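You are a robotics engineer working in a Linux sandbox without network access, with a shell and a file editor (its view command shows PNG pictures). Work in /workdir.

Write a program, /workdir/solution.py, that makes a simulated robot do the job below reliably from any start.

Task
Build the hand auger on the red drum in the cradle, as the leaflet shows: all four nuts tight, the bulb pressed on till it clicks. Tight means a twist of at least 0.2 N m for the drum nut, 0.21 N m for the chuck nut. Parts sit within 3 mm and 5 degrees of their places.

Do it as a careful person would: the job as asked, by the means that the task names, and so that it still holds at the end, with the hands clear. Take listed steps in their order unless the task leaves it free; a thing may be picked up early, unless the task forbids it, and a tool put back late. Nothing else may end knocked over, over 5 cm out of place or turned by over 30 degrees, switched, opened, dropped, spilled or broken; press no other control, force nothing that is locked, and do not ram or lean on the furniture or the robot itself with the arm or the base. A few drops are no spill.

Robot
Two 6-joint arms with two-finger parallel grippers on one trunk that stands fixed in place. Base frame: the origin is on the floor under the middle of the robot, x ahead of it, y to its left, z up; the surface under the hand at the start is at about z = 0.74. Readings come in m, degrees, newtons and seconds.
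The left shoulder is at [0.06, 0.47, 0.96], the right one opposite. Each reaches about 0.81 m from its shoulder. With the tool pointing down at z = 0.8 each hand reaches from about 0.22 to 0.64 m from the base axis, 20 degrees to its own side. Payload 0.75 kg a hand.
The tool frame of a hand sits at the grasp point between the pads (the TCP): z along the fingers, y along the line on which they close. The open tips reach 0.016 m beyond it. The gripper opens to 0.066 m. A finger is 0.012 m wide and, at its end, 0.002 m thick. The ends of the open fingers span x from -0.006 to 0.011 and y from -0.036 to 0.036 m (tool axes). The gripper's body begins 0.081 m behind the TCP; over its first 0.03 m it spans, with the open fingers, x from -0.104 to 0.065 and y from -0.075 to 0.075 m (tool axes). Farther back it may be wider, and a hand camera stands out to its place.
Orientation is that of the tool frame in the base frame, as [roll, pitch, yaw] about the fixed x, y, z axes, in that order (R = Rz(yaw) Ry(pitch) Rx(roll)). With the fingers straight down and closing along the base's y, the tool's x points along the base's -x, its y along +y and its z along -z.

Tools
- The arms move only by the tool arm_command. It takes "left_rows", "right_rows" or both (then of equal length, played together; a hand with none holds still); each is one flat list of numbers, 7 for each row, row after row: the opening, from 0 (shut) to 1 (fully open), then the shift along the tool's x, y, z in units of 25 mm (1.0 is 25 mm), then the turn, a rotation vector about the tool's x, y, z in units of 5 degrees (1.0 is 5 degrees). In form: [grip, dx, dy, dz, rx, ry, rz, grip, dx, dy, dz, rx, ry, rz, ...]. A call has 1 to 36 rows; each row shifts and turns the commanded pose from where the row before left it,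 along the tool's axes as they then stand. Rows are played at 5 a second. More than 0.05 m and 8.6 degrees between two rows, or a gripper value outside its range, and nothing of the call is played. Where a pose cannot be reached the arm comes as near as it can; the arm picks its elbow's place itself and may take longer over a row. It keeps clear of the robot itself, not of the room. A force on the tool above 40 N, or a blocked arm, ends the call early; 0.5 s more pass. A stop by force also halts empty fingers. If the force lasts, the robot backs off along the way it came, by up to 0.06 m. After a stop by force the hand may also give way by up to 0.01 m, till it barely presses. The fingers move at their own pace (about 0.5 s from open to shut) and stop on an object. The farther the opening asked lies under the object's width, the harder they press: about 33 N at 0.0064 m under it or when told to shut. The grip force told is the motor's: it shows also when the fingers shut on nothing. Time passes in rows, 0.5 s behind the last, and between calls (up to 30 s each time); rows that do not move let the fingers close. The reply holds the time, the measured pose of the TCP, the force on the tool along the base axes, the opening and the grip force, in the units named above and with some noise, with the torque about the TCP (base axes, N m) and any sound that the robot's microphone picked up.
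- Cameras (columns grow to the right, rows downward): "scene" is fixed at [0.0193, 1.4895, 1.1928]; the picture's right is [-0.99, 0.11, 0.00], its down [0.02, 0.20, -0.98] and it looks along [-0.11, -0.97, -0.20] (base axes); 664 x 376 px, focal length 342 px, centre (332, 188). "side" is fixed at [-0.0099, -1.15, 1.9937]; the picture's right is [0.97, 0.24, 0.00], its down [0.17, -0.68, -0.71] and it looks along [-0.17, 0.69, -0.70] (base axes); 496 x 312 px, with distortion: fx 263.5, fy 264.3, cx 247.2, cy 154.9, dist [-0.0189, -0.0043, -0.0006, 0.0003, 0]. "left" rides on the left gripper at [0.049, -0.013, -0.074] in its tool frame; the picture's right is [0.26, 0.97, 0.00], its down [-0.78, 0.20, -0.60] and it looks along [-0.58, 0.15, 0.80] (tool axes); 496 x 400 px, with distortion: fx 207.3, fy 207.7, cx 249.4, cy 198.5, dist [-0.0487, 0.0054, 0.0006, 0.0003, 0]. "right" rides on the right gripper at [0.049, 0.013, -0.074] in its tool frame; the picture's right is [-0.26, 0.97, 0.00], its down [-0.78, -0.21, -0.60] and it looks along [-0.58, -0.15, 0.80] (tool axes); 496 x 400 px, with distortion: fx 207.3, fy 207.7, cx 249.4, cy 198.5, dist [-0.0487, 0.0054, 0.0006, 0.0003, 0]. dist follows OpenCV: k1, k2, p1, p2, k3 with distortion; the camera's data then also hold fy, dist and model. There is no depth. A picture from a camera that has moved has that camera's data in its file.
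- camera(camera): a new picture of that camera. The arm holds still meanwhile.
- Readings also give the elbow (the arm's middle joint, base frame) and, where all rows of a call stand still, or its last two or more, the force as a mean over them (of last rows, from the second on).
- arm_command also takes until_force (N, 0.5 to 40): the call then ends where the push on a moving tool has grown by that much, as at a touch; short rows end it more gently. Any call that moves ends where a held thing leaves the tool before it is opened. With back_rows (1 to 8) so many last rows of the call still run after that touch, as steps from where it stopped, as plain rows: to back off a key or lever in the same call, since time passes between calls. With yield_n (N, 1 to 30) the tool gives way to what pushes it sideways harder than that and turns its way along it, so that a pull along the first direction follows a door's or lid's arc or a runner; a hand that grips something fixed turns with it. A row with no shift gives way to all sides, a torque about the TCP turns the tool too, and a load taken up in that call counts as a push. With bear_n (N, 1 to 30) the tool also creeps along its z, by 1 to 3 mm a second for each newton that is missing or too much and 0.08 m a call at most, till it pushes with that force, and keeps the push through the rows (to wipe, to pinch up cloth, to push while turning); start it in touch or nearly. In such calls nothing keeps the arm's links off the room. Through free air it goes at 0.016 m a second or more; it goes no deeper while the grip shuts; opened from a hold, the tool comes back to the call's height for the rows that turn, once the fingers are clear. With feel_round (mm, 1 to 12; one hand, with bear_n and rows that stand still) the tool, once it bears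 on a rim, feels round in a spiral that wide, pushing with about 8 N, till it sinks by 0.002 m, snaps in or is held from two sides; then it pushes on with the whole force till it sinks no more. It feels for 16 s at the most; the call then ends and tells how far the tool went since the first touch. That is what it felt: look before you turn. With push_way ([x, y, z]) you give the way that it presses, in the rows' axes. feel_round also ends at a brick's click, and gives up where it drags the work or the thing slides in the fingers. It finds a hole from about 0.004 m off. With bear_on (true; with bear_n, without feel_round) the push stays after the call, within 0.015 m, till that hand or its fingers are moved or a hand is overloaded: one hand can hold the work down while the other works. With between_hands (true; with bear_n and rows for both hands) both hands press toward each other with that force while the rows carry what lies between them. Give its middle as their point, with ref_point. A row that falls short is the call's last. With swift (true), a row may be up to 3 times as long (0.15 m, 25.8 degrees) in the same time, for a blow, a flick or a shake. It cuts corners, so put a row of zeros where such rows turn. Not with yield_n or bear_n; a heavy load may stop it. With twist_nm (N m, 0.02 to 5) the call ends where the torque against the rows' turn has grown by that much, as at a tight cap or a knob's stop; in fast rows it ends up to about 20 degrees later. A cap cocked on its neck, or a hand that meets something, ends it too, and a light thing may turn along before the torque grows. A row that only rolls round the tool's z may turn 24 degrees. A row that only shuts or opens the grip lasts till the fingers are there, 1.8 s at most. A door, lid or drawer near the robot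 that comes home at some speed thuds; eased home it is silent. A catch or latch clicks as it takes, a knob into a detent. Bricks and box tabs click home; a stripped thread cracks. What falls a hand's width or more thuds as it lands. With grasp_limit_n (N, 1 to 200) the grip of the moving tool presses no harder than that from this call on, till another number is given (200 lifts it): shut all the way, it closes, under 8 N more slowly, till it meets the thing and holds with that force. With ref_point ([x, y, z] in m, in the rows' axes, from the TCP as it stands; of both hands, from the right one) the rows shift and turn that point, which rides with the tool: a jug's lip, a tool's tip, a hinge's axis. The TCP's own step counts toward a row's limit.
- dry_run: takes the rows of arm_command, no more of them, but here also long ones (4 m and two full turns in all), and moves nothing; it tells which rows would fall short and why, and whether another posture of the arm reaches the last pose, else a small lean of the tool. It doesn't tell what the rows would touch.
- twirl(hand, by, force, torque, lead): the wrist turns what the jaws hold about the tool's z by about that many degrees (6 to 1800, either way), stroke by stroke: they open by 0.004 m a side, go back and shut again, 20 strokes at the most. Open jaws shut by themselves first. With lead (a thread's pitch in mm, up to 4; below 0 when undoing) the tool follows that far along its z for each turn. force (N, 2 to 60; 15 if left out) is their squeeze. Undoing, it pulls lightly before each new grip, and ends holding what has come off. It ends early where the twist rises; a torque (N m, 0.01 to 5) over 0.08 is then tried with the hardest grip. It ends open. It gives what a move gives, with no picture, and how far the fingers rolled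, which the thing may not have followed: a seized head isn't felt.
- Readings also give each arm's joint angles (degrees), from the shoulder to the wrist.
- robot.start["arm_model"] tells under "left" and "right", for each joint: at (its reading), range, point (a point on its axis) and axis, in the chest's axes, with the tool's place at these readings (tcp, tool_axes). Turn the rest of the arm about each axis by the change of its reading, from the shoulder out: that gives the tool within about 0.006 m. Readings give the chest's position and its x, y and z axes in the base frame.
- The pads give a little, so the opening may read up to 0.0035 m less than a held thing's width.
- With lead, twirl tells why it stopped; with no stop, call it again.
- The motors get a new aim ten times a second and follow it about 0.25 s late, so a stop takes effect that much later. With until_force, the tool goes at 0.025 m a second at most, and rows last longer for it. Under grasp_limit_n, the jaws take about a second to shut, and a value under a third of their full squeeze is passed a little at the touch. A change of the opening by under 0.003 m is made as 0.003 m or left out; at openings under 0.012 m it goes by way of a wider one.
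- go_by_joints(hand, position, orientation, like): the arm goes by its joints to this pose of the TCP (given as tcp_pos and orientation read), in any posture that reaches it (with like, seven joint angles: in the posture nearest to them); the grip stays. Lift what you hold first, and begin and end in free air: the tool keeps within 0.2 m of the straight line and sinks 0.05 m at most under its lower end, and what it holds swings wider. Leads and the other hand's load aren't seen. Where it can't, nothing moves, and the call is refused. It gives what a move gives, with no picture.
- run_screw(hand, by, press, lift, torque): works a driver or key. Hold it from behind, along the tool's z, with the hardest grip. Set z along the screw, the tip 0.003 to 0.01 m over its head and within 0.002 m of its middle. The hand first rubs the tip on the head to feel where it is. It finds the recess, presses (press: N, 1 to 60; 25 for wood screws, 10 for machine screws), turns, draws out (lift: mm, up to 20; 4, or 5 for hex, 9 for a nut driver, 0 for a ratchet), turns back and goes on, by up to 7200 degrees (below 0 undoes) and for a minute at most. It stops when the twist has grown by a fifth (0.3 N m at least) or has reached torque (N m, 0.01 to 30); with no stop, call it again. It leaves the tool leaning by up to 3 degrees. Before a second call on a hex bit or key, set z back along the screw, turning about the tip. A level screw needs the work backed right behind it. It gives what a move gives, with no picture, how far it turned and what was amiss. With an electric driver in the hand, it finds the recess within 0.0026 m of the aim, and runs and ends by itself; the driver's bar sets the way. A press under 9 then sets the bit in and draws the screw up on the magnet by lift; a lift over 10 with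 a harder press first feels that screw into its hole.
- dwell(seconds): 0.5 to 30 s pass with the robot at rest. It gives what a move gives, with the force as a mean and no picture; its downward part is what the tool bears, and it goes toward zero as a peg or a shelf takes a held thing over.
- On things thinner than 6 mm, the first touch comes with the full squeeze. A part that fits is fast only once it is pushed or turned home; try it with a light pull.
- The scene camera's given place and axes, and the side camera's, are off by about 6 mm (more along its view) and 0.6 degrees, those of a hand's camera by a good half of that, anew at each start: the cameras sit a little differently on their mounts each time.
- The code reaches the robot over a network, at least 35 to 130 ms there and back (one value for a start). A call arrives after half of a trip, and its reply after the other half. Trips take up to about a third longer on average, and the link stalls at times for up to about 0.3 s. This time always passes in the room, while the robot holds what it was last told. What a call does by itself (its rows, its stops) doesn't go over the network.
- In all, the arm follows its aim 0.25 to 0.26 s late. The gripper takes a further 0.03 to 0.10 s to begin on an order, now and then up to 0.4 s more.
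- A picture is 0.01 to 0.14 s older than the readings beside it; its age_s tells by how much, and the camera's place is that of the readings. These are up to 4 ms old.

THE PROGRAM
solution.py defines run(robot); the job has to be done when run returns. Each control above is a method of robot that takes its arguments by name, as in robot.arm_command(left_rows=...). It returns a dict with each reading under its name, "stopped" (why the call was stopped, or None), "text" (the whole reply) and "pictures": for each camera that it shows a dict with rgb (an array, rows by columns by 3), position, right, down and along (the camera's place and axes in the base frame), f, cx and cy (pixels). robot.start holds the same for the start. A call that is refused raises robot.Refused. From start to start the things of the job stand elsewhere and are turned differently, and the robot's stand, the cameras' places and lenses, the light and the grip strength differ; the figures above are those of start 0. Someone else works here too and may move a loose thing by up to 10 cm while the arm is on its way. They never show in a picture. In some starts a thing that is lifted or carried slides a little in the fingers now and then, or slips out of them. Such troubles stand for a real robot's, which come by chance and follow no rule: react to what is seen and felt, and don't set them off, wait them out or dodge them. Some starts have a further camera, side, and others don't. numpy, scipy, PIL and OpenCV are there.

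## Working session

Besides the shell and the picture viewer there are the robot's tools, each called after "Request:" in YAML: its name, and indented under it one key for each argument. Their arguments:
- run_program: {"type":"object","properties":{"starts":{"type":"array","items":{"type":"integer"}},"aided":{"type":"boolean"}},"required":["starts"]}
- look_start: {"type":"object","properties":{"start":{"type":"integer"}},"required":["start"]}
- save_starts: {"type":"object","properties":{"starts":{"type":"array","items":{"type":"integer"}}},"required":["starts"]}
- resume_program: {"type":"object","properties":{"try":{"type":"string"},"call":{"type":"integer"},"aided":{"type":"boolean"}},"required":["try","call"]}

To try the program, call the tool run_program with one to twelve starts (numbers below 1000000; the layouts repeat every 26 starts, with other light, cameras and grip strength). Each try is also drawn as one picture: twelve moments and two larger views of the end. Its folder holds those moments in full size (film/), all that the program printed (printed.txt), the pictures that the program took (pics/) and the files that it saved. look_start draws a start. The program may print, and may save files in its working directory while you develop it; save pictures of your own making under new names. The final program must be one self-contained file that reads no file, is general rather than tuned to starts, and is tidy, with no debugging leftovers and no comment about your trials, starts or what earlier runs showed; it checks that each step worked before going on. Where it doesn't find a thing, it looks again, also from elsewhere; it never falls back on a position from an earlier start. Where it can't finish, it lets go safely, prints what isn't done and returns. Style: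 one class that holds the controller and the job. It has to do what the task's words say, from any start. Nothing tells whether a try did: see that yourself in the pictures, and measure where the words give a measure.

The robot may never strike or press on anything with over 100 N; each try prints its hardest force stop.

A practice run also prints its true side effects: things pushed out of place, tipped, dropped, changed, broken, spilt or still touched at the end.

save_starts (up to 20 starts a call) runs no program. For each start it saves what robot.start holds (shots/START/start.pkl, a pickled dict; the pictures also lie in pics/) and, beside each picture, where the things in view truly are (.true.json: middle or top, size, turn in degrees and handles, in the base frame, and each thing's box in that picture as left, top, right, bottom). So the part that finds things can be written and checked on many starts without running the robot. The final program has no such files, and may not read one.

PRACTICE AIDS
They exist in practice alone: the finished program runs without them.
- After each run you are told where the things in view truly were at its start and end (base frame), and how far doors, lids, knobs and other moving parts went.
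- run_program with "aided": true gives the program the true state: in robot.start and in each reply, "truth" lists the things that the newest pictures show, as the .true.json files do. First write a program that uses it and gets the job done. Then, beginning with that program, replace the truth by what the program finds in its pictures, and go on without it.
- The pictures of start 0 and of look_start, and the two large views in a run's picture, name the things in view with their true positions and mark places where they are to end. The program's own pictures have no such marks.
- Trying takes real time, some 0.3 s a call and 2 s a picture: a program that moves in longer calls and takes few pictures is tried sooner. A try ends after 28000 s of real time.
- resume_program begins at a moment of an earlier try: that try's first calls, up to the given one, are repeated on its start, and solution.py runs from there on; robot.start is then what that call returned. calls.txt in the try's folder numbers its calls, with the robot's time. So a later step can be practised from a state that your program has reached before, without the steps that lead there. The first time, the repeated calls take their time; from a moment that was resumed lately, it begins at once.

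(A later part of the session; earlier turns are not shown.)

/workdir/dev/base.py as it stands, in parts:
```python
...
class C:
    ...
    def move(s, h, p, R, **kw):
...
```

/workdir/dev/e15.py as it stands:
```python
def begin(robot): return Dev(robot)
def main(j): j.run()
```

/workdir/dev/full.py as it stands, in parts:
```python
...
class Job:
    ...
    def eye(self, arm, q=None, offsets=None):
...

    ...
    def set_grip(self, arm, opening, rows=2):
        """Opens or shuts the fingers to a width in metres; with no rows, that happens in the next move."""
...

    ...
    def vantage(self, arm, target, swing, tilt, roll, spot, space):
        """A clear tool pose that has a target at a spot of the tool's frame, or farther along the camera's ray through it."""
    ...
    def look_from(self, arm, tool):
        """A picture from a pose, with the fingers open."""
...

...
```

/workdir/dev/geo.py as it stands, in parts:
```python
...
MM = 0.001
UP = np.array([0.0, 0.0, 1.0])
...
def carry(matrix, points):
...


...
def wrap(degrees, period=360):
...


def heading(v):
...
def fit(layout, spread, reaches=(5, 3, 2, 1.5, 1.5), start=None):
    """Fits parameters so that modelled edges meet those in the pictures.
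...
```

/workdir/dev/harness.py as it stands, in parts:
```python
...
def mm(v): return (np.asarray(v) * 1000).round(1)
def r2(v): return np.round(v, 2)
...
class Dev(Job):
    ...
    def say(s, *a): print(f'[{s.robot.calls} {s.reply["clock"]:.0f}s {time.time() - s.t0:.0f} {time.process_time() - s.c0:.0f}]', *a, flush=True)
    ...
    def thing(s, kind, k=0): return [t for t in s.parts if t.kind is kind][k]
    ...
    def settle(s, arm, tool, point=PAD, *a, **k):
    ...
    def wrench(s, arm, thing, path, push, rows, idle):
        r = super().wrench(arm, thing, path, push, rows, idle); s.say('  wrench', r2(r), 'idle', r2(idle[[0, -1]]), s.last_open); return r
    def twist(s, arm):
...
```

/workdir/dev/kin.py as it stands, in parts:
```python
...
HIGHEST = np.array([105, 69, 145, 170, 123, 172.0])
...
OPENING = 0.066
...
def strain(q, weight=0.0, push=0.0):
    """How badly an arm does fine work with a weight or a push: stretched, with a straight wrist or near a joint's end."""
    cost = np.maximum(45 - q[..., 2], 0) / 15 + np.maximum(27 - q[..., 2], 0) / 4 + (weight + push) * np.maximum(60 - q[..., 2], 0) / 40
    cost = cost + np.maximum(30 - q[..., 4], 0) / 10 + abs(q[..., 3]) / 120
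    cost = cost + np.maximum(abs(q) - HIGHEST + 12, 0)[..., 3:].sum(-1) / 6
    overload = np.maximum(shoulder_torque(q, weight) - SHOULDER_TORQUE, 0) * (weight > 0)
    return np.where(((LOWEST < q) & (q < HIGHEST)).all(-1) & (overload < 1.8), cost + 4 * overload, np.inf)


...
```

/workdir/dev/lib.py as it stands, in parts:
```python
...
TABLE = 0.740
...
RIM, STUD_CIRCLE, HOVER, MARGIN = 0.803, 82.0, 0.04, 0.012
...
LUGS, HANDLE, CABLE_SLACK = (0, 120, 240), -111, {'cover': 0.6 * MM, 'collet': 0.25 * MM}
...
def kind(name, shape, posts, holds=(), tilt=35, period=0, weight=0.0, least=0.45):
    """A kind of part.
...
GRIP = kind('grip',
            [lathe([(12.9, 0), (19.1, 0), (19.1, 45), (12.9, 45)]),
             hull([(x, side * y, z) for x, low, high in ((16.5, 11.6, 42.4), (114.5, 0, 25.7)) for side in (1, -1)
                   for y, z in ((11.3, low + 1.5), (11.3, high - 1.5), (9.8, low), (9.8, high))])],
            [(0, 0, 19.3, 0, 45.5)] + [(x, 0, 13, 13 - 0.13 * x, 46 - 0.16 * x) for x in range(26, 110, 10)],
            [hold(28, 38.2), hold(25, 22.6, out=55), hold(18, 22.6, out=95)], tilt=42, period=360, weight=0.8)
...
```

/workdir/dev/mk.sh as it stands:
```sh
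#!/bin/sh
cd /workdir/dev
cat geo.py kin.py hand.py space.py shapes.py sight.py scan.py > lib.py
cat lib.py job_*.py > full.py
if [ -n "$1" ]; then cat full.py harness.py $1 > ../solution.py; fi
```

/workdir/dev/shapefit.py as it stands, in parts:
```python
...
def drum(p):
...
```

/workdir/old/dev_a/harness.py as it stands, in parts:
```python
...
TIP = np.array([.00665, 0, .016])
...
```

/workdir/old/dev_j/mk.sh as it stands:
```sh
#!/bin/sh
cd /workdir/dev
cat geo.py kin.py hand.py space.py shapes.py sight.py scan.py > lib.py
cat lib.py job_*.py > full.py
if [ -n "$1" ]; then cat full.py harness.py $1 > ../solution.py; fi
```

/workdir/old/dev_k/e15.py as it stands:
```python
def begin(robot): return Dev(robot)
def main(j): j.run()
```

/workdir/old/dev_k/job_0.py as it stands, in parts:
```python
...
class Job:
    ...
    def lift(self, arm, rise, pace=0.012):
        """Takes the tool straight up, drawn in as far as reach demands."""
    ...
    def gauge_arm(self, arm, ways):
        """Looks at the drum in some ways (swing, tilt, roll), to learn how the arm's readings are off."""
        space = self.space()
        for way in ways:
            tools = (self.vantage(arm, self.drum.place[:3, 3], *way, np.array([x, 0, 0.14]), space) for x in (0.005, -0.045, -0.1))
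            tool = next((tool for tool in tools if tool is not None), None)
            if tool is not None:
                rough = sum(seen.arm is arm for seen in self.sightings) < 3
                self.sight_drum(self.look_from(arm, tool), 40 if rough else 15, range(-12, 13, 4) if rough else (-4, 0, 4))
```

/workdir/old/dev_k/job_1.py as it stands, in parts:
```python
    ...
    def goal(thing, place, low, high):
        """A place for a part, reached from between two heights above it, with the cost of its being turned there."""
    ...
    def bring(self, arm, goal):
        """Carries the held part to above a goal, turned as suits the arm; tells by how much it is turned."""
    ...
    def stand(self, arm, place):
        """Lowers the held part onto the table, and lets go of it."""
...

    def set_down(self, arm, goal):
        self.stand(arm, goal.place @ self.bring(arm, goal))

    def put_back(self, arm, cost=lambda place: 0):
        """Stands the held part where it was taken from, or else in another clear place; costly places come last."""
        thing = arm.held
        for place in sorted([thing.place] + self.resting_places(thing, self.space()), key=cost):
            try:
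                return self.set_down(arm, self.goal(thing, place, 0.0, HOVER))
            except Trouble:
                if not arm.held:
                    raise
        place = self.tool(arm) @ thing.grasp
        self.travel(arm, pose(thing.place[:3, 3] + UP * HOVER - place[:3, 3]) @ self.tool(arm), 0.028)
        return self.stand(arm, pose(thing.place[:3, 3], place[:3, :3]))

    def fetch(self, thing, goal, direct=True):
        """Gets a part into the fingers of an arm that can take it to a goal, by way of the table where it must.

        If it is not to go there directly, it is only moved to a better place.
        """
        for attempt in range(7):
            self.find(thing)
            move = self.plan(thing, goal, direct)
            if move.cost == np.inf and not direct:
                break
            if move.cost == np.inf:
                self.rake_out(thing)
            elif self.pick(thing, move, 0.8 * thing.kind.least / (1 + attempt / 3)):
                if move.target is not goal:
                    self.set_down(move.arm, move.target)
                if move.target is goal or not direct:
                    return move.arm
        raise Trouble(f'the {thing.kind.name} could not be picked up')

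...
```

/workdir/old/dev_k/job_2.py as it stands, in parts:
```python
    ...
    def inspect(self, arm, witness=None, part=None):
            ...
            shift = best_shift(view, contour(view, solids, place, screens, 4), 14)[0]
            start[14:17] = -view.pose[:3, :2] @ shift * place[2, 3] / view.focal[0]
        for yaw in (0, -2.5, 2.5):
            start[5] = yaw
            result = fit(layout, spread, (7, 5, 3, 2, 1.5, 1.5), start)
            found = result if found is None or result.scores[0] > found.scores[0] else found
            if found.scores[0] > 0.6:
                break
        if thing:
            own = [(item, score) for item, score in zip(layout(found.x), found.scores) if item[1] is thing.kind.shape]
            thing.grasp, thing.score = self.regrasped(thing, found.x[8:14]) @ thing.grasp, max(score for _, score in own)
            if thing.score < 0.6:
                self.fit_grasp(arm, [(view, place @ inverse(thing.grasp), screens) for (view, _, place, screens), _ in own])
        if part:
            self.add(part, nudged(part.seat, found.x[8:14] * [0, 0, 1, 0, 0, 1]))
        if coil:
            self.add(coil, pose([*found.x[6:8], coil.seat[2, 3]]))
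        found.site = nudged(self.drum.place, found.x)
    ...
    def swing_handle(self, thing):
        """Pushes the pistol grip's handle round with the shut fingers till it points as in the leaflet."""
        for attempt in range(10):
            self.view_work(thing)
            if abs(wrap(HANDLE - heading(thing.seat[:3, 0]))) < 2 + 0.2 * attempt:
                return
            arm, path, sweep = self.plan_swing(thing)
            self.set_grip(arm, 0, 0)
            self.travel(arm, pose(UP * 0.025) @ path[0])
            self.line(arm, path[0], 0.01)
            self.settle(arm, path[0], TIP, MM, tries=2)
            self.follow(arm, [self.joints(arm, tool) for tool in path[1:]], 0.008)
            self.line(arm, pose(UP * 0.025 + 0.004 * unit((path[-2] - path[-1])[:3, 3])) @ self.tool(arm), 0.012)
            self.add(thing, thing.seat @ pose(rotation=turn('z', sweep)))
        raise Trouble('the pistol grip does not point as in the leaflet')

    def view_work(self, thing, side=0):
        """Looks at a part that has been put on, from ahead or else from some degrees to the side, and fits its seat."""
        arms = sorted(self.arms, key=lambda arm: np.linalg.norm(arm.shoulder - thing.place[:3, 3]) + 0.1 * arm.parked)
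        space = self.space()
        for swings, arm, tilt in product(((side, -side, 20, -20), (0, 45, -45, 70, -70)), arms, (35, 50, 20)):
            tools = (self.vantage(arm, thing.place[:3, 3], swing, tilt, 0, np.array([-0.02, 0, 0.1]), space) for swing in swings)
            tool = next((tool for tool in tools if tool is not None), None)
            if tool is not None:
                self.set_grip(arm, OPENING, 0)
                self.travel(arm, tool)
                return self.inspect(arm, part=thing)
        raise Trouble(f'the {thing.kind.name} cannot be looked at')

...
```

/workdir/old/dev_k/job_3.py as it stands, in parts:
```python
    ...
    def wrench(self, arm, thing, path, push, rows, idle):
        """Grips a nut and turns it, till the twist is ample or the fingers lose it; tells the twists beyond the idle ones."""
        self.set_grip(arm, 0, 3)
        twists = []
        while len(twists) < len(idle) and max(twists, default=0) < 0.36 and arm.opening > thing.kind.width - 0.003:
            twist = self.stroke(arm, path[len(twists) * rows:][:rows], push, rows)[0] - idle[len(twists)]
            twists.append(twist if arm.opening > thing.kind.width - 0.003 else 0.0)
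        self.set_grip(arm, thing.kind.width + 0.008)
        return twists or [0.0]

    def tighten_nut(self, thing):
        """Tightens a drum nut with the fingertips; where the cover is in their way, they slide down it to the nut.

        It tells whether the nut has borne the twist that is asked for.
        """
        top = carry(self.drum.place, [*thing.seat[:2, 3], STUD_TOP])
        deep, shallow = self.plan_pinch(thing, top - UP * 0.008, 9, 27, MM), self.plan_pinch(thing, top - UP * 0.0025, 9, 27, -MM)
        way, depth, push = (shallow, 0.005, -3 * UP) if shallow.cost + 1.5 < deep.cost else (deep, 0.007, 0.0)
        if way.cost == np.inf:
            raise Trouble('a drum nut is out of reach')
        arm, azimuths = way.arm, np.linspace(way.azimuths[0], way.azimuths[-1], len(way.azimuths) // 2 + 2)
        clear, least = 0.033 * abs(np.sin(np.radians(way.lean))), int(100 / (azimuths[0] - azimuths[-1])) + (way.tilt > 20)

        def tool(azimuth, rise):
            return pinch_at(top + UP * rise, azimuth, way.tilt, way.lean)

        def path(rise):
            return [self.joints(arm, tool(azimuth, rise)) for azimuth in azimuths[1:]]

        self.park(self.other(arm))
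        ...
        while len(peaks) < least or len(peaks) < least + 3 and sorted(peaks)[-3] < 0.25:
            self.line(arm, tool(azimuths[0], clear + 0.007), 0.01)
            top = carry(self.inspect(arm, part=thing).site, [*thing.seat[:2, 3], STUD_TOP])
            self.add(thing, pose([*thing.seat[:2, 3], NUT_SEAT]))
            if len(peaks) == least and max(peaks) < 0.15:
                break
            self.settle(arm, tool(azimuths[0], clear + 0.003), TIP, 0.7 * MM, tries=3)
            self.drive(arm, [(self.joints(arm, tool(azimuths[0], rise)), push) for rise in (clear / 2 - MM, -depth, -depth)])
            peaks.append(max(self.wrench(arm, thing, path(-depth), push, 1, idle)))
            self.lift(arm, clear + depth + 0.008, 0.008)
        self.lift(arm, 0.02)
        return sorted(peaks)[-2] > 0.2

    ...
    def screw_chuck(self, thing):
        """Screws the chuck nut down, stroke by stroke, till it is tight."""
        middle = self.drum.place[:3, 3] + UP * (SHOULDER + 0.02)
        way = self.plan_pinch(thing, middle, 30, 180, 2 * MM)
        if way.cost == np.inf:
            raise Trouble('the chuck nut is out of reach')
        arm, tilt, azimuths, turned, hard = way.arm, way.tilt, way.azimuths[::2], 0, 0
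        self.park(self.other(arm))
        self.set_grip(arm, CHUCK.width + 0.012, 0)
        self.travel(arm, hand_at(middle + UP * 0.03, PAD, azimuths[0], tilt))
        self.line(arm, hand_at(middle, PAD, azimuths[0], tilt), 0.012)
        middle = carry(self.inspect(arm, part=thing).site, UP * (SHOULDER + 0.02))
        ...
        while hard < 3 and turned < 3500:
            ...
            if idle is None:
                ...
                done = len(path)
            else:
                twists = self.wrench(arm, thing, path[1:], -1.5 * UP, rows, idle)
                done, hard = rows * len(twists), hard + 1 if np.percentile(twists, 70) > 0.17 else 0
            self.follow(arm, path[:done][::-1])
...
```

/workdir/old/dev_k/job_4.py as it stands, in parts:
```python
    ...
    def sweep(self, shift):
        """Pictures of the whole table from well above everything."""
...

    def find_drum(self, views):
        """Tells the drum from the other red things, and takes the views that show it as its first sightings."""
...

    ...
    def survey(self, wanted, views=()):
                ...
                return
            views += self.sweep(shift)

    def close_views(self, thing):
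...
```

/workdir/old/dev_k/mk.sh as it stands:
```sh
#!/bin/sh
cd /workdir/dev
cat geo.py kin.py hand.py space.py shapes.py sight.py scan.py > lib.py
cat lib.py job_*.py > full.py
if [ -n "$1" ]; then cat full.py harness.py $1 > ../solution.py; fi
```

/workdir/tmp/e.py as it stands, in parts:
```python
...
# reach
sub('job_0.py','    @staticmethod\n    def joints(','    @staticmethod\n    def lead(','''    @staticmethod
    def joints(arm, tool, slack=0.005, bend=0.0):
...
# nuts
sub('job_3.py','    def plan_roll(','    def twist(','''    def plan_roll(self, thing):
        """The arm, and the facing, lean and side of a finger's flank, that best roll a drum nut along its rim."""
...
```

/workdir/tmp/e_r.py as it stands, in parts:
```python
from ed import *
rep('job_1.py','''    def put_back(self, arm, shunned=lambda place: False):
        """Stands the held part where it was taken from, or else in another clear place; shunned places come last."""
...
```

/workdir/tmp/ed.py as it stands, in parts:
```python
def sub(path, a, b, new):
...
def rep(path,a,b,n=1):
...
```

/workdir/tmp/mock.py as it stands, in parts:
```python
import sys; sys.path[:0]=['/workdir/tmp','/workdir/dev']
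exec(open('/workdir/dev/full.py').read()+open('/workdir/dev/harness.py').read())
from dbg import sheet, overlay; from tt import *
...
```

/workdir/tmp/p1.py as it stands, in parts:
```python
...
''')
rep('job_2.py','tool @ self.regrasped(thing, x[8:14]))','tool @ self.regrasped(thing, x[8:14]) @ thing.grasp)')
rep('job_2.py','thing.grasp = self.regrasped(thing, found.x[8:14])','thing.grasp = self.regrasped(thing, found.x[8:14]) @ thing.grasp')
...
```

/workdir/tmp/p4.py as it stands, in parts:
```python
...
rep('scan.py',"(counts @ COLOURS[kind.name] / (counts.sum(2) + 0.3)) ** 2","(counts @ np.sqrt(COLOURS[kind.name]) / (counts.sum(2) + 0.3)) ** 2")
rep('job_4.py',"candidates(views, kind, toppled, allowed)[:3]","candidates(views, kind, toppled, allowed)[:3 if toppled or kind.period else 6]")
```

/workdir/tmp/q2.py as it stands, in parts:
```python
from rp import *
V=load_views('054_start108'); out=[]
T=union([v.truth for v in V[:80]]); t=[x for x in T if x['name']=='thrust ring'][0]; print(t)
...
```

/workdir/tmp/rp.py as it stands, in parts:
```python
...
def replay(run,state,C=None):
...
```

View /workdir/tmp/v.png

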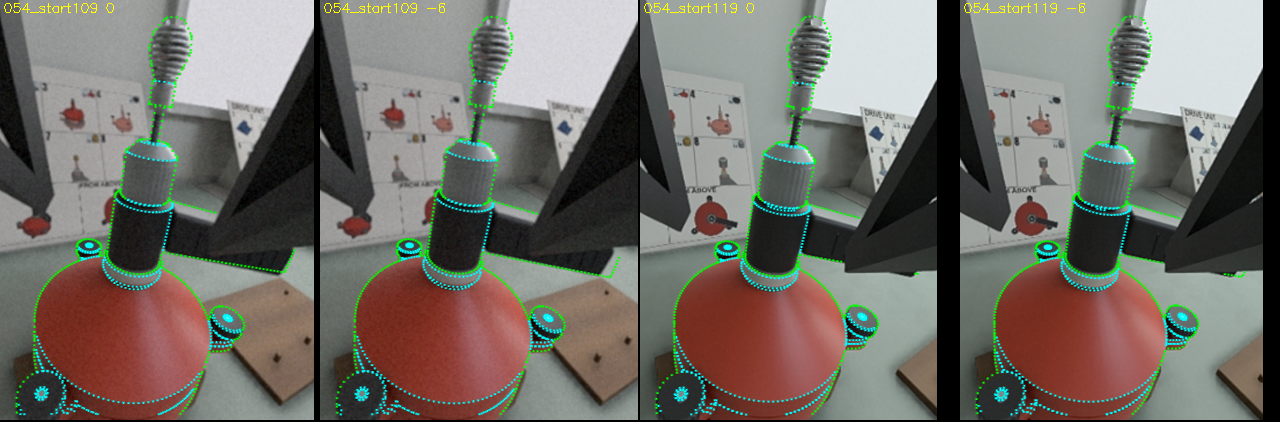

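```bash
cd /workdir; mkdir -p old/dev_k; cat tmp/ed.py; cd tmp; cat > e_15.py <<'E'
from ed import *
# planning margin at the shoulder's end; other resting places when the planned one cannot be reached
rep('kin.py', "cost = cost + np.maximum(abs(q) - HIGHEST + 12, 0)[..., 3:].sum(-1) / 6",
    "cost = cost + np.maximum(abs(q) - HIGHEST + 12, 0)[..., 3:].sum(-1) / 6 + np.maximum(q[..., 1] - HIGHEST[1] + 3, 0) / 3")
rep('job_1.py', """    def set_down(self, arm, goal):
        self.stand(arm, goal.place @ self.bring(arm, goal))

""", "")
rep('job_1.py', "return self.set_down(arm, self.goal(thing, place, 0.0, HOVER))", "return self.stand(arm, place @ self.bring(arm, self.goal(thing, place, 0.0, HOVER)))")
rep('job_1.py', "self.set_down(move.arm, move.target)", "self.put_back(move.arm, lambda place: np.linalg.norm(place - move.target.place) + 9 * (place is thing.place))")
# peek behind the drum
rep('job_4.py', """    def find_drum(self, views):""", '''    def peek(self):
        """Pictures from both sides of what lies behind the drum."""
        target, space, views = np.r_[self.drum.place[:2, 3] + [0.09, 0], TABLE], self.space(), []
        for arm, azimuths in product(self.arms, ((100, 90, 80), (70, 60))):
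            tools = (self.vantage(arm, target, -azimuth * arm.side - heading(target - arm.shoulder), tilt, 0, np.array([-0.02, 0, 0.13]), space)
                     for azimuth, tilt in product(azimuths, (10, 25, 40)))
            views += [self.look_from(arm, tool) for tool in islice((tool for tool in tools if tool is not None), 1)]
        return views

    def find_drum(self, views):''')
rep('job_4.py', "            views += self.sweep(shift)\n", "            views += self.sweep(shift) + (self.peek() if shift > 0 else [])\n")
# the handle seen from above
rep('job_2.py', "            self.view_work(thing)\n            if abs(wrap(HANDLE", "            self.view_work(thing, 0, np.array([0.055, 0, 0.025]), (0, 15, 30, 45))\n            if abs(wrap(HANDLE")
sub('job_2.py', "    def view_work(self, thing, side=0):", "            tool = next((tool for tool in tools if tool is not None), None)\n            if tool is not None:\n                self.set_grip(arm, OPENING, 0)",
'''    def view_work(self, thing, side, point=np.zeros(3), tilts=(35, 50, 20)):
        """Looks at a point of a part that has been put on, from ahead or else from some degrees to the side, and fits its seat."""
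        target, space = carry(thing.place, point), self.space()
        arms = sorted(self.arms, key=lambda arm: np.linalg.norm(arm.shoulder - target) + 0.1 * arm.parked)
        for swings, arm, tilt in product(((side, -side, 20, -20), (0, 45, -45, 70, -70)), arms, tilts):
            tools = (self.vantage(arm, target, swing, tilt, 0, np.array([-0.02, 0, 0.1]), space) for swing in swings)
''')
rep('job_2.py', """        if thing:
            own = [""", """        if part and part.kind is GRIP:
            found = max((fit(layout, spread, (4, 3, 2, 1.5), found.x + yaw * np.eye(20)[13]) for yaw in (0, -4, 4)),
                        key=lambda result: result.scores[-1])
        if thing:
            own = [""")
E
python3 e_15.py; grep -n "def view_work" -A14 ../dev/job_2.py; head -14 ../dev/geo.py
```

```text
def sub(path, a, b, new):
    path='/workdir/dev/'+path; s=open(path).read(); i=s.index(a); k=s.index(b,i+1) if b else len(s)
    open(path,'w').write(s[:i]+new+s[k:])
def rep(path,a,b,n=1):
    path='/workdir/dev/'+path; s=open(path).read(); assert a in s,(path,a); open(path,'w').write(s.replace(a,b) if n==0 else s.replace(a,b,n))
209:    def view_work(self, thing, side, point=np.zeros(3), tilts=(35, 50, 20)):
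210-        """Looks at a point of a part that has been put on, from ahead or else from some degrees to the side, and fits its seat."""
211-        target, space = carry(thing.place, point), self.space()
212-        arms = sorted(self.arms, key=lambda arm: np.linalg.norm(arm.shoulder - target) + 0.1 * arm.parked)
213-        for swings, arm, tilt in product(((side, -side, 20, -20), (0, 45, -45, 70, -70)), arms, tilts):
214-            tools = (self.vantage(arm, target, swing, tilt, 0, np.array([-0.02, 0, 0.1]), space) for swing in swings)
215-            tool = next((tool for tool in tools if tool is not None), None)
216-            if tool is not None:
217-                self.set_grip(arm, OPENING, 0)
218-                self.travel(arm, tool)
219-                return self.inspect(arm, part=thing)
220-        raise Trouble(f'the {thing.kind.name} cannot be looked at')
221-
222-    def bear(self, arm, tool, point, forces, give):
223-        """Pushes down at a pose with growing forces till something snaps; tells whether it did, or None if the tool slid off."""
from itertools import product
from types import SimpleNamespace as Bag

import cv2
import numpy as np
from scipy.ndimage import distance_transform_edt, map_coordinates
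from scipy.optimize import least_squares
from scipy.spatial import ConvexHull
from scipy.spatial.transform import Rotation

MM = 0.001
UP = np.array([0.0, 0.0, 1.0])
```

```bash
cd /workdir/tmp; sed -n 14,24p ../dev/geo.py; cat > e_16.py <<'E'
from ed import *
rep('geo.py', "UP = np.array([0.0, 0.0, 1.0])\n\n\n", '''UP = np.array([0.0, 0.0, 1.0])


def first_of(options):
    return next((option for option in options if option is not None), None)


''')
sub('job_4.py', "            tools = (self.vantage(arm, target, -azimuth", "        return views\n\n    def find_drum", '''            ahead = heading(target - arm.shoulder)
            tool = first_of(self.vantage(arm, target, -azimuth * arm.side - ahead, tilt, 0, np.array([-0.02, 0, 0.13]), space)
                            for azimuth, tilt in product(azimuths, (10, 25, 40)))
            if tool is not None:
                views.append(self.look_from(arm, tool))
''')
rep('job_2.py', """            tools = (self.vantage(arm, target, swing, tilt, 0, np.array([-0.02, 0, 0.1]), space) for swing in swings)
            tool = next((tool for tool in tools if tool is not None), None)
""", """            tool = first_of(self.vantage(arm, target, swing, tilt, 0, np.array([-0.02, 0, 0.1]), space) for swing in swings)
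""")
rep('job_0.py', """            tools = (self.vantage(arm, self.drum.place[:3, 3], *way, np.array([x, 0, 0.14]), space) for x in (0.005, -0.045, -0.1))
            tool = next((tool for tool in tools if tool is not None), None)
""", """            tool = first_of(self.vantage(arm, self.drum.place[:3, 3], *way, np.array([x, 0, 0.14]), space) for x in (0.005, -0.045, -0.1))
""")
# leaning pinch: settled depth, lug caught, depth adapted
rep('job_3.py', '''        """Grips a nut and turns it, till the twist is ample or the fingers lose it; tells the twists beyond the idle ones."""
        self.set_grip(arm, 0, 3)
''', '''        """Grips a nut and turns it, till the twist is ample or the fingers lose it.

        It tells the twists beyond the idle ones, and by how much the fingers were farther apart at the end than the nut is wide.
        """
        self.set_grip(arm, 0, 3)
''')
rep('job_3.py', """        self.set_grip(arm, thing.kind.width + 0.008)
        return twists or [0.0]
""", """        excess = arm.opening - thing.kind.width
        self.set_grip(arm, thing.kind.width + 0.008)
        return twists or [0.0], excess
""")
rep('job_3.py', "twists = self.wrench(arm, thing, path[1:], -1.5 * UP, rows, idle)\n", "twists = self.wrench(arm, thing, path[1:], -1.5 * UP, rows, idle)[0]\n")
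rep('job_3.py', """        It tells whether the nut has borne the twist that is asked for.
""", """        Leaning fingers that go too deep catch the lug as well, which shows in their opening; that twist does not count.
        It tells whether the nut has borne the twist that is asked for.
""")
rep('job_3.py', "else (deep, 0.007, 0.0)\n", "else (deep, 0.007, 0.0)\n")
rep('job_3.py', """        clear, least = 0.033""", """        leaning = way is deep and way.lean != 0
        depth -= leaning * 0.003 * (way.lean / 29) ** 2
        clear, least = 0.033""")
rep('job_3.py', """            peaks.append(max(self.wrench(arm, thing, path(-depth), push, 1, idle)))
            self.lift(arm, clear + depth + 0.008, 0.008)
""", """            if leaning:
                self.settle(arm, tool(azimuths[0], -depth), TIP, MM, 0.8 * MM, 2)
            twists, excess = self.wrench(arm, thing, path(-depth), push, 1, idle)
            self.lift(arm, clear + depth + 0.008, 0.008)
            peaks.append(0.0 if leaning and excess > 0.4 * MM else max(twists))
            depth += leaning * 1.2 * MM * (int(excess < -0.003) - int(excess > 0.4 * MM))
""")
rep('harness.py', "s.say('  wrench', r2(r), 'idle'", "s.say('  wrench', r2(r[0]), 'idle'")
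E
python3 e_16.py; cd ..; sh dev/mk.sh e15.py; sed -n '/def tighten_nut/,/def fasten_nut/p' dev/job_3.py; sed -n 1,200p tmp/mock.py | cut -c1-220 | head -120
```

```text
# ---------------------------------------------------------------- frames

def unit(v):
    return v / np.maximum(np.linalg.norm(v, axis=-1, keepdims=True), 1e-12)


def turn(axis, degrees):
    """Rotation matrix about the x, y or z axis."""
    c, s = np.cos(np.radians(degrees)), np.sin(np.radians(degrees))
    if axis == 'x':
    def tighten_nut(self, thing):
        """Tightens a drum nut with the fingertips; where the cover is in their way, they slide down it to the nut.

        Leaning fingers that go too deep catch the lug as well, which shows in their opening; that twist does not count.
        It tells whether the nut has borne the twist that is asked for.
        """
        top = carry(self.drum.place, [*thing.seat[:2, 3], STUD_TOP])
        deep, shallow = self.plan_pinch(thing, top - UP * 0.008, 9, 27, MM), self.plan_pinch(thing, top - UP * 0.0025, 9, 27, -MM)
        way, depth, push = (shallow, 0.005, -3 * UP) if shallow.cost + 1.5 < deep.cost else (deep, 0.007, 0.0)
        if way.cost == np.inf:
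            raise Trouble('a drum nut is out of reach')
        arm, azimuths = way.arm, np.linspace(way.azimuths[0], way.azimuths[-1], len(way.azimuths) // 2 + 2)
        leaning = way is deep and way.lean != 0
        depth -= leaning * 0.003 * (way.lean / 29) ** 2
        clear, least = 0.033 * abs(np.sin(np.radians(way.lean))), int(100 / (azimuths[0] - azimuths[-1])) + (way.tilt > 20)

        def tool(azimuth, rise):
            return pinch_at(top + UP * rise, azimuth, way.tilt, way.lean)

        def path(rise):
            return [self.joints(arm, tool(azimuth, rise)) for azimuth in azimuths[1:]]

        self.park(self.other(arm))
        self.set_grip(arm, NUT.width + 0.008, 0)
        self.travel(arm, tool(azimuths[0], clear + 0.012))
        peaks, idle = [], self.stroke(arm, path(clear + 0.012), 0.0, 1)
        while len(peaks) < least or len(peaks) < least + 3 and sorted(peaks)[-3] < 0.25:
            self.line(arm, tool(azimuths[0], clear + 0.007), 0.01)
            top = carry(self.inspect(arm, part=thing).site, [*thing.seat[:2, 3], STUD_TOP])
            self.add(thing, pose([*thing.seat[:2, 3], NUT_SEAT]))
            if len(peaks) == least and max(peaks) < 0.15:
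                break
            self.settle(arm, tool(azimuths[0], clear + 0.003), TIP, 0.7 * MM, tries=3)
            self.drive(arm, [(self.joints(arm, tool(azimuths[0], rise)), push) for rise in (clear / 2 - MM, -depth, -depth)])
            if leaning:
                self.settle(arm, tool(azimuths[0], -depth), TIP, MM, 0.8 * MM, 2)
            twists, excess = self.wrench(arm, thing, path(-depth), push, 1, idle)
            self.lift(arm, clear + depth + 0.008, 0.008)
            peaks.append(0.0 if leaning and excess > 0.4 * MM else max(twists))
            depth += leaning * 1.2 * MM * (int(excess < -0.003) - int(excess > 0.4 * MM))
        self.lift(arm, 0.02)
        return sorted(peaks)[-2] > 0.2

    def fasten_nut(self, thing):
import sys; sys.path[:0]=['/workdir/tmp','/workdir/dev']
exec(open('/workdir/dev/full.py').read()+open('/workdir/dev/harness.py').read())
from dbg import sheet, overlay; from tt import *
COL={'drum':(170,35,30),'cover':(170,35,30),'coil':(45,45,45),'grip':(45,45,45),'nut':(55,55,55),'collet':(190,150,50),'ring':(215,205,215),'chuck':(215,205,215),'bulb':(215,205,215)}
class Mock:
    class Refused(Exception): pass
    def __init__(s,i):
        s.start=pickle.load(open(f'/workdir/shots/{i}/start.pkl','rb')); s.r=dict(s.start); T=truth(i); s.pic=s.start['pictures']
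        s.w=[Bag(kind=NAMES[t['name']],place=place_of(t),by=None,on=False,turn=0) for t in T if t['name'] in NAMES]
        s.w=[t for k,t in enumerate(s.w) if t.kind is NUT or not any(o.kind is t.kind for o in s.w[k+1:])]; s.drum=next(t for t in s.w if t.kind is DRUM)
        s.junk=[[hull([(np.array(t['centre'])+turn('z',t['yaw'])@(np.array(t['size'])*[x,y,0]/2))*[1,1,0]*1000+[0,0,z*1000] for x in(-1,1) for y in(-1,1) for z in (.74,t['foot_top_z'][1]-.01*(t['name']=='auger parts boar
        if i in (1,4): x,y0,y1={1:(725,25,420),4:(695,-150,220)}[i]; s.junk.append([hull([(x+a+(z-740)*.3,y,z) for a in (0,5) for y in (y0,y1) for z in (740,1000)])])
        s.T={n:pose(s.start[n+'_tcp_pos'],Rotation.from_euler('xyz',s.start[n+'_orientation'],degrees=True).as_matrix()) for n in('left','right')}
        s.mount={n:inverse(s.T[n])@make_view(s.pic[n]).pose for n in s.T}; s.op={n:.066 for n in s.T}; s.clock=0; s.rays={}; s.nut=None
    def reply(s):
        r=dict(s.r,clock=s.clock,text='',pictures={})
        for n,T in s.T.items():
            r[n+'_tcp_pos']=T[:3,3].tolist(); r[n+'_orientation']=Rotation.from_matrix(T[:3,:3]).as_euler('xyz',degrees=True).tolist(); r[n+'_opening']=round(s.op[n],4)
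            r[n+'_ft_torque']=[0,0,.3*(s.nut is not None and s.op[n]<.033 and (s.nut.kind is NUT or s.nut.turn>60))]
            if 'press' in s.j.robot.tag: r['text']='snap'
        return r
    def arm_command(s,left_rows=None,right_rows=None,**k):
        n='left' if left_rows else 'right'; rows=np.reshape(left_rows or right_rows,(-1,7)); assert np.isfinite(rows).all() and len(rows)<=36
        assert (np.linalg.norm(rows[:,1:4],axis=1)<2).all() and (np.linalg.norm(rows[:,4:],axis=1)<1.72).all()
        for g,*d in rows:
            s.T[n]=s.T[n]@pose(np.array(d[:3])*.025,spin(np.array(d[3:])*5)); held=next((t for t in s.w if t.by==n),None); s.clock+=.2
            if held: held.place=s.T[n]@held.grasp
            if held and held.kind is GRIP and held.place[2,3]<TABLE+.007:
                for t in s.w:
                    if (t.kind is NUT or t.kind is RING) and not t.on:
                        p=carry(inverse(held.place),t.place[:3,3])[:2]; d=p-np.clip(p,[0,-.0113],[.1145,.0113]); a=np.linalg.norm(d)
                        if 0<a<t.kind.posts[0,2]: t.place=pose(held.place[:3,:3]@[*(d/a*(t.kind.posts[0,2]-a)),0]*[1,1,0])@t.place
            if g>0:
                s.op[n]=g*.066; s.nut=None
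                if held:
                    held.by=None; rel=inverse(s.drum.place)@held.place; st=min((x for x in STEPS if x.kind is held.kind),key=lambda x:np.linalg.norm((x.seat-rel)[:2,3]))
                    if np.linalg.norm((st.seat-rel)[:2,3])<.006:
                        held.on=True; held.place=s.drum.place@pose(st.seat[:3,3]+UP*{'nut':.0055,'chuck':.006,'bulb':.0025}.get(held.kind.name,0),rel[:3,:3]); held.seat=st.seat
                    else: held.place=pose(UP*(TABLE-carry(held.place,post_points(held.kind.posts))[:,2].min()))@held.place
            elif not held and s.op[n]>0 and not s.nut:
                s.op[n]=0; tag=s.j.robot.tag
                for t in s.w:
                    if t.on:
                        if ('fasten' in tag and t.kind is NUT or 'screw' in tag and t.kind is CHUCK) and np.linalg.norm((s.T[n]-t.place)[:3,3])<.028: s.nut=t; s.op[n]=t.kind.width-.001
                        continue
                    for way in t.kind.holds:
                        if np.linalg.norm(carry(t.place,way.tools[...,:3,3]+way.tools[...,:3,:3]@way.pad)-carry(s.T[n],way.pad),axis=-1).min()<.003 and any(getattr(p,'hold',0) is way for p in s.j.parts): t.by=n; t.grasp=
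            if s.nut: s.nut.turn+=1; s.nut.place[2,3]=s.drum.place[2,3]+s.nut.seat[2,3]
        s.clock+=.7; return s.reply()
    def camera(s,camera):
        n=camera; v=make_view(s.pic[n]); v.pose=s.T[n]@s.mount[n]; s.clock+=.3
        if n not in s.rays: s.rays[n]=rays_of(v,np.stack(np.meshgrid(np.arange(496),np.arange(400)),-1))
        R=s.rays[n]; W=R@v.pose[:3,:3].T; D=(TABLE-v.pose[2,3])/np.minimum(W[...,2],-1e-6); F=v.pose[:3,3]+W*D[...,None]
        im=np.where(((F[...,0]>.22)&(F[...,0]<.9)&(F[...,1]<.6)&(F[...,1]>-.8))[...,None],[135.,150,138],[150.,130,120]); eye=inverse(v.pose)
        items=[(t.kind.shape,eye@t.place,COL[t.kind.name],post_points(t.kind.posts)) for t in s.w]+[(f,p,(60,60,60),f[0].points) for f,p in zip(FINGERS,finger_places(s.mount[n],s.op[n]))]+[(b,eye,(150,105,70) if b[0].poi
        for shape,p,c,pts in items:
            P=carry(p,pts); P=P[P[:,2]>.3*np.linalg.norm(P,axis=1)]
            if not len(P): continue
            q=project(v,P); lo=np.clip(q.min(0)-8,0,[496,400]).astype(int); hi=np.clip(q.max(0)+8,0,[496,400]).astype(int)
            if (hi-lo).min()<3: continue
            w=slice(lo[1],hi[1]),slice(lo[0],hi[0]); d=depth_of([(shape,p)],R[w].reshape(-1,3)).reshape(R[w].shape[:2]); m=d<D[w]
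            X=W[w]*np.where(np.isfinite(d),d,9)[...,None]; N=unit(np.cross(np.gradient(X,axis=0),np.gradient(X,axis=1))*1e8)
            c=np.where((carry(inverse(p),R[w]*np.where(np.isfinite(d),d,9)[...,None])[...,2:]<BOSS)&(shape is NUT.shape),COL['collet'],c)
            im[w][m]=(np.array(c)*(.7+.4*abs(N@unit(np.array([.3,.2,1]))))[...,None])[m]; D[w][m]=d[m]
        r=s.reply(); r['pictures']={n:dict(s.pic[n],rgb=np.clip(cv2.GaussianBlur(im,(0,0),.7)+np.random.randn(400,496,3),0,255).astype(np.uint8),position=v.pose[:3,3],right=v.pose[:3,0],down=v.pose[:3,1],along=v.pose[:3,
class M(Dev):
    lead=staticmethod(lambda *a,**k: np.zeros(6))
    def reckon(s,arm): arm.aim=arm.q; arm.way=np.zeros(6)
    def gauge_camera(s,arm): s.park(s.other(arm))
    def world(s,thing): return min((t for t in s.robot.robot.w if t.kind is thing.kind),key=lambda t:np.linalg.norm((t.place-thing.place)[:3,3]))
    def roll_nut(s,thing): super().roll_nut(thing); s.world(thing).place[2,3]=RIM+NUT_SEAT
    def view_work(s,thing,*a):
        if 'swing' in s.robot.tag: s.world(thing).place=thing.place.copy()
        return super().view_work(thing,*a)
    def mark(s,name): s.say('MARK',name)
if __name__=='__main__':
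  for i in map(int,sys.argv[1:]):
    os.makedirs(f'/workdir/tmp/mock{i}',exist_ok=True); os.chdir(f'/workdir/tmp/mock{i}'); open('views.pkl','w'); out=sys.stdout; sys.stdout=open('out.txt','w',buffering=1)
    r=Mock(i); j=M(r); r.j=j
    try: j.run()
    except Exception: traceback.print_exc(file=sys.stdout)
    sys.stdout=out; print(i,'steps',j.count,'clock',round(r.clock),[l[:200] for l in open('out.txt') if 'TROUBLE' in l or 'Error' in l or 'recover ' in l][:4],flush=True)
```

```bash
cd /workdir/tmp; (timeout 560 python3 mock.py 2 > m2.txt 2>&1 &) ; timeout 560 python3 mock.py 4 > m4.txt 2>&1; sleep 20; cat m2.txt m4.txt; grep -h "locate\|plan \(grip\|ring\|rake\)\|swing" mock4/out.txt mock2/out.txt | cut -c1-230
```

```text
2 steps 19 clock 1788 ['[804 1781s 275 272] recover  [None, None]\n']
4 steps 19 clock 1946 ['[80 154s 130 127] recover the ring could not be picked up [None, None]\n', '[113 213s 145 141] recover the ring could not be picked up [None, None]\n', '[875 1939s 342 346] recover  [None, None]\n']
[45 72s 59 59] locate 12 coil 0.92  | cover 0.93  | nut 0.90  | nut 0.89  | nut 0.87  | ring 0.56  | grip 0.91  | collet 0.97  | chuck 0.96  | bulb 0.86 
[74 137s 126 123] locate 12 coil 0.93  | cover 0.94  | nut 0.90  | nut 0.89  | nut 0.87  | ring 0.55  | grip 0.91  | collet 0.98  | chuck 0.96  | bulb 0.86 
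[80 154s 130 127] plan ring [604.  96. 740.] left cost inf hold 0 tilt -45 az 0 direct
[113 213s 145 141] plan ring [604.  96. 740.] left cost inf hold 0 tilt -45 az 0 direct
[526 1267s 225 220] plan ring [604.  96. 740.] left cost inf hold 0 tilt -45 az 0 direct
[526 1267s 233 228]   plan rake 1.8 6 [604.4 -49.4 740.8] [90, 90] end [604.4 136.1 739.8]
[530 1276s 249 243] plan grip [ 646. -126.  740.] right cost 6.33 hold 0 tilt 35 az 42 ('via', array([340.,  40., 740.]), array([0., 0., 1.]))
[553 1320s 265 257] plan grip [340.  40. 741.] right cost 3.18 hold 0 tilt 45 az 120 direct
[592 1398s 277 269] plan ring [604. 136. 740.] left cost 7.23 hold 1 tilt 45 az -80 ('via', array([300., 160., 740.]), array([0., 0., 1.]))
[614 1438s 283 276] plan ring [301. 160. 739.] left cost 1.2 hold 0 tilt 25 az 160 direct
[648 1502s 299 295] plan grip [340.  39. 741.] left cost 1.09 hold 0 tilt 35 az -175 direct
[679 1561s 306 303] ===== 13swing_handle grip
[872 1931s 340 344] ===== 18swing_handle grip
[45 73s 60 58] locate 12 coil 0.93  | cover 0.94  | nut 0.89  | nut 0.89  | nut 0.88  | ring 0.91  | grip 0.93  | collet 0.98  | chuck 0.97  | bulb 0.97 
[73 136s 108 106] locate 12 coil 0.93  | cover 0.94  | nut 0.89  | nut 0.89  | nut 0.88  | ring 0.91  | grip 0.93  | collet 0.98  | chuck 0.97  | bulb 0.97 
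[525 1246s 205 203] plan ring [393. 120. 740.] left cost 0.92 hold 0 tilt 35 az 65 direct
[562 1314s 223 220] plan grip [573. -89. 740.] right cost 5.42 hold 0 tilt 25 az 37 ('via', array([280.,   0., 740.]), array([0., 0., 1.]))
[585 1360s 236 232] plan grip [280.  -0. 741.] left cost 2.44 hold 0 tilt 25 az 155 direct
[616 1424s 243 240] ===== 13swing_handle grip
[801 1773s 273 271] ===== 18swing_handle grip
```

```bash
cd /workdir/tmp; cat > q6.py <<'E'
from rp import *
for run,st in (('054_start108','00'),('054_start108','10'),('054_start105','00'),('054_start107','00'),('054_start110','00')):
    j=replay(run,st); j.look_from=lambda arm,tool:(arm.name,mm(carry(tool,arm.mount[:3,3])).round().tolist())
    print(run,st,mm(j.drum.place[:3,3]),j.peek())
for s in (104,105,107,109,110,111,113,115,116,119):
    j=replay(f'054_start{s}','17'); j.set_grip=lambda *a:0; j.travel=lambda arm,tool:print(s,arm.name,'cam-grip',mm(carry(tool,arm.mount[:3,3])-g.place[:3,3]).round(),'tilt',round(np.degrees(np.arccos(-tool[2,2])))); j.inspect=lambda *a,**k:0
    g=j.thing(GRIP); j.view_work(g,0,np.array([0.055,0,0.025]),(0,15,30,45))
E
python3 q6.py; cd ..; sh dev/mk.sh e15.py; cp -r dev old/dev_l
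```

```text
054_start108 00 [527.6  95.6 803.1] [('left', [593.0, 353.0, 1019.0]), ('left', [501.0, 342.0, 1034.0]), ('right', [594.0, -203.0, 922.0]), ('right', [513.0, -123.0, 993.0])]
054_start108 10 [527.6  95.6 803.1] [('left', [603.0, 253.0, 910.0]), ('left', [544.0, 251.0, 926.0]), ('right', [594.0, -203.0, 922.0]), ('right', [513.0, -123.0, 993.0])]
054_start105 00 [520.  147.5 803. ] [('left', [596.0, 300.0, 900.0]), ('left', [561.0, 243.0, 934.0]), ('right', [588.0, -196.0, 951.0]), ('right', [488.0, -119.0, 1048.0])]
054_start107 00 [475.6  -2.7 803.1] [('left', [592.0, 260.0, 902.0]), ('left', [475.0, 191.0, 964.0]), ('right', [585.0, -182.0, 852.0]), ('right', [505.0, -134.0, 894.0])]
054_start110 00 [472.9 199.8 803.1] [('left', [568.0, 303.0, 931.0]), ('left', [516.0, 292.0, 931.0]), ('right', [544.0, -116.0, 933.0]), ('right', [445.0, -61.0, 1040.0])]
104 left cam-grip [-119.   24.  204.] tilt 15
105 left cam-grip [-137.   26.  212.] tilt 15
107 right cam-grip [-102. -121.  173.] tilt 15
109 left cam-grip [-116.   24.  339.] tilt 0
110 left cam-grip [-122.    4.  324.] tilt 0
111 left cam-grip [-126.   42.  211.] tilt 15
113 left cam-grip [-118.    6.  326.] tilt 0
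115 left cam-grip [-119.    5.  316.] tilt 0
116 left cam-grip [-120.   31.  203.] tilt 15
119 left cam-grip [-122.   37.  221.] tilt 15
```

```bash
cd /workdir; sed -i 's/(0, 15, 30, 45))/(15, 25, 35, 50))/' dev/job_2.py; sh dev/mk.sh e15.py; python3 -c "import ast;ast.parse(open('solution.py').read())"; cp -r dev/*.py old/dev_l/
```

```text
(no output)
```

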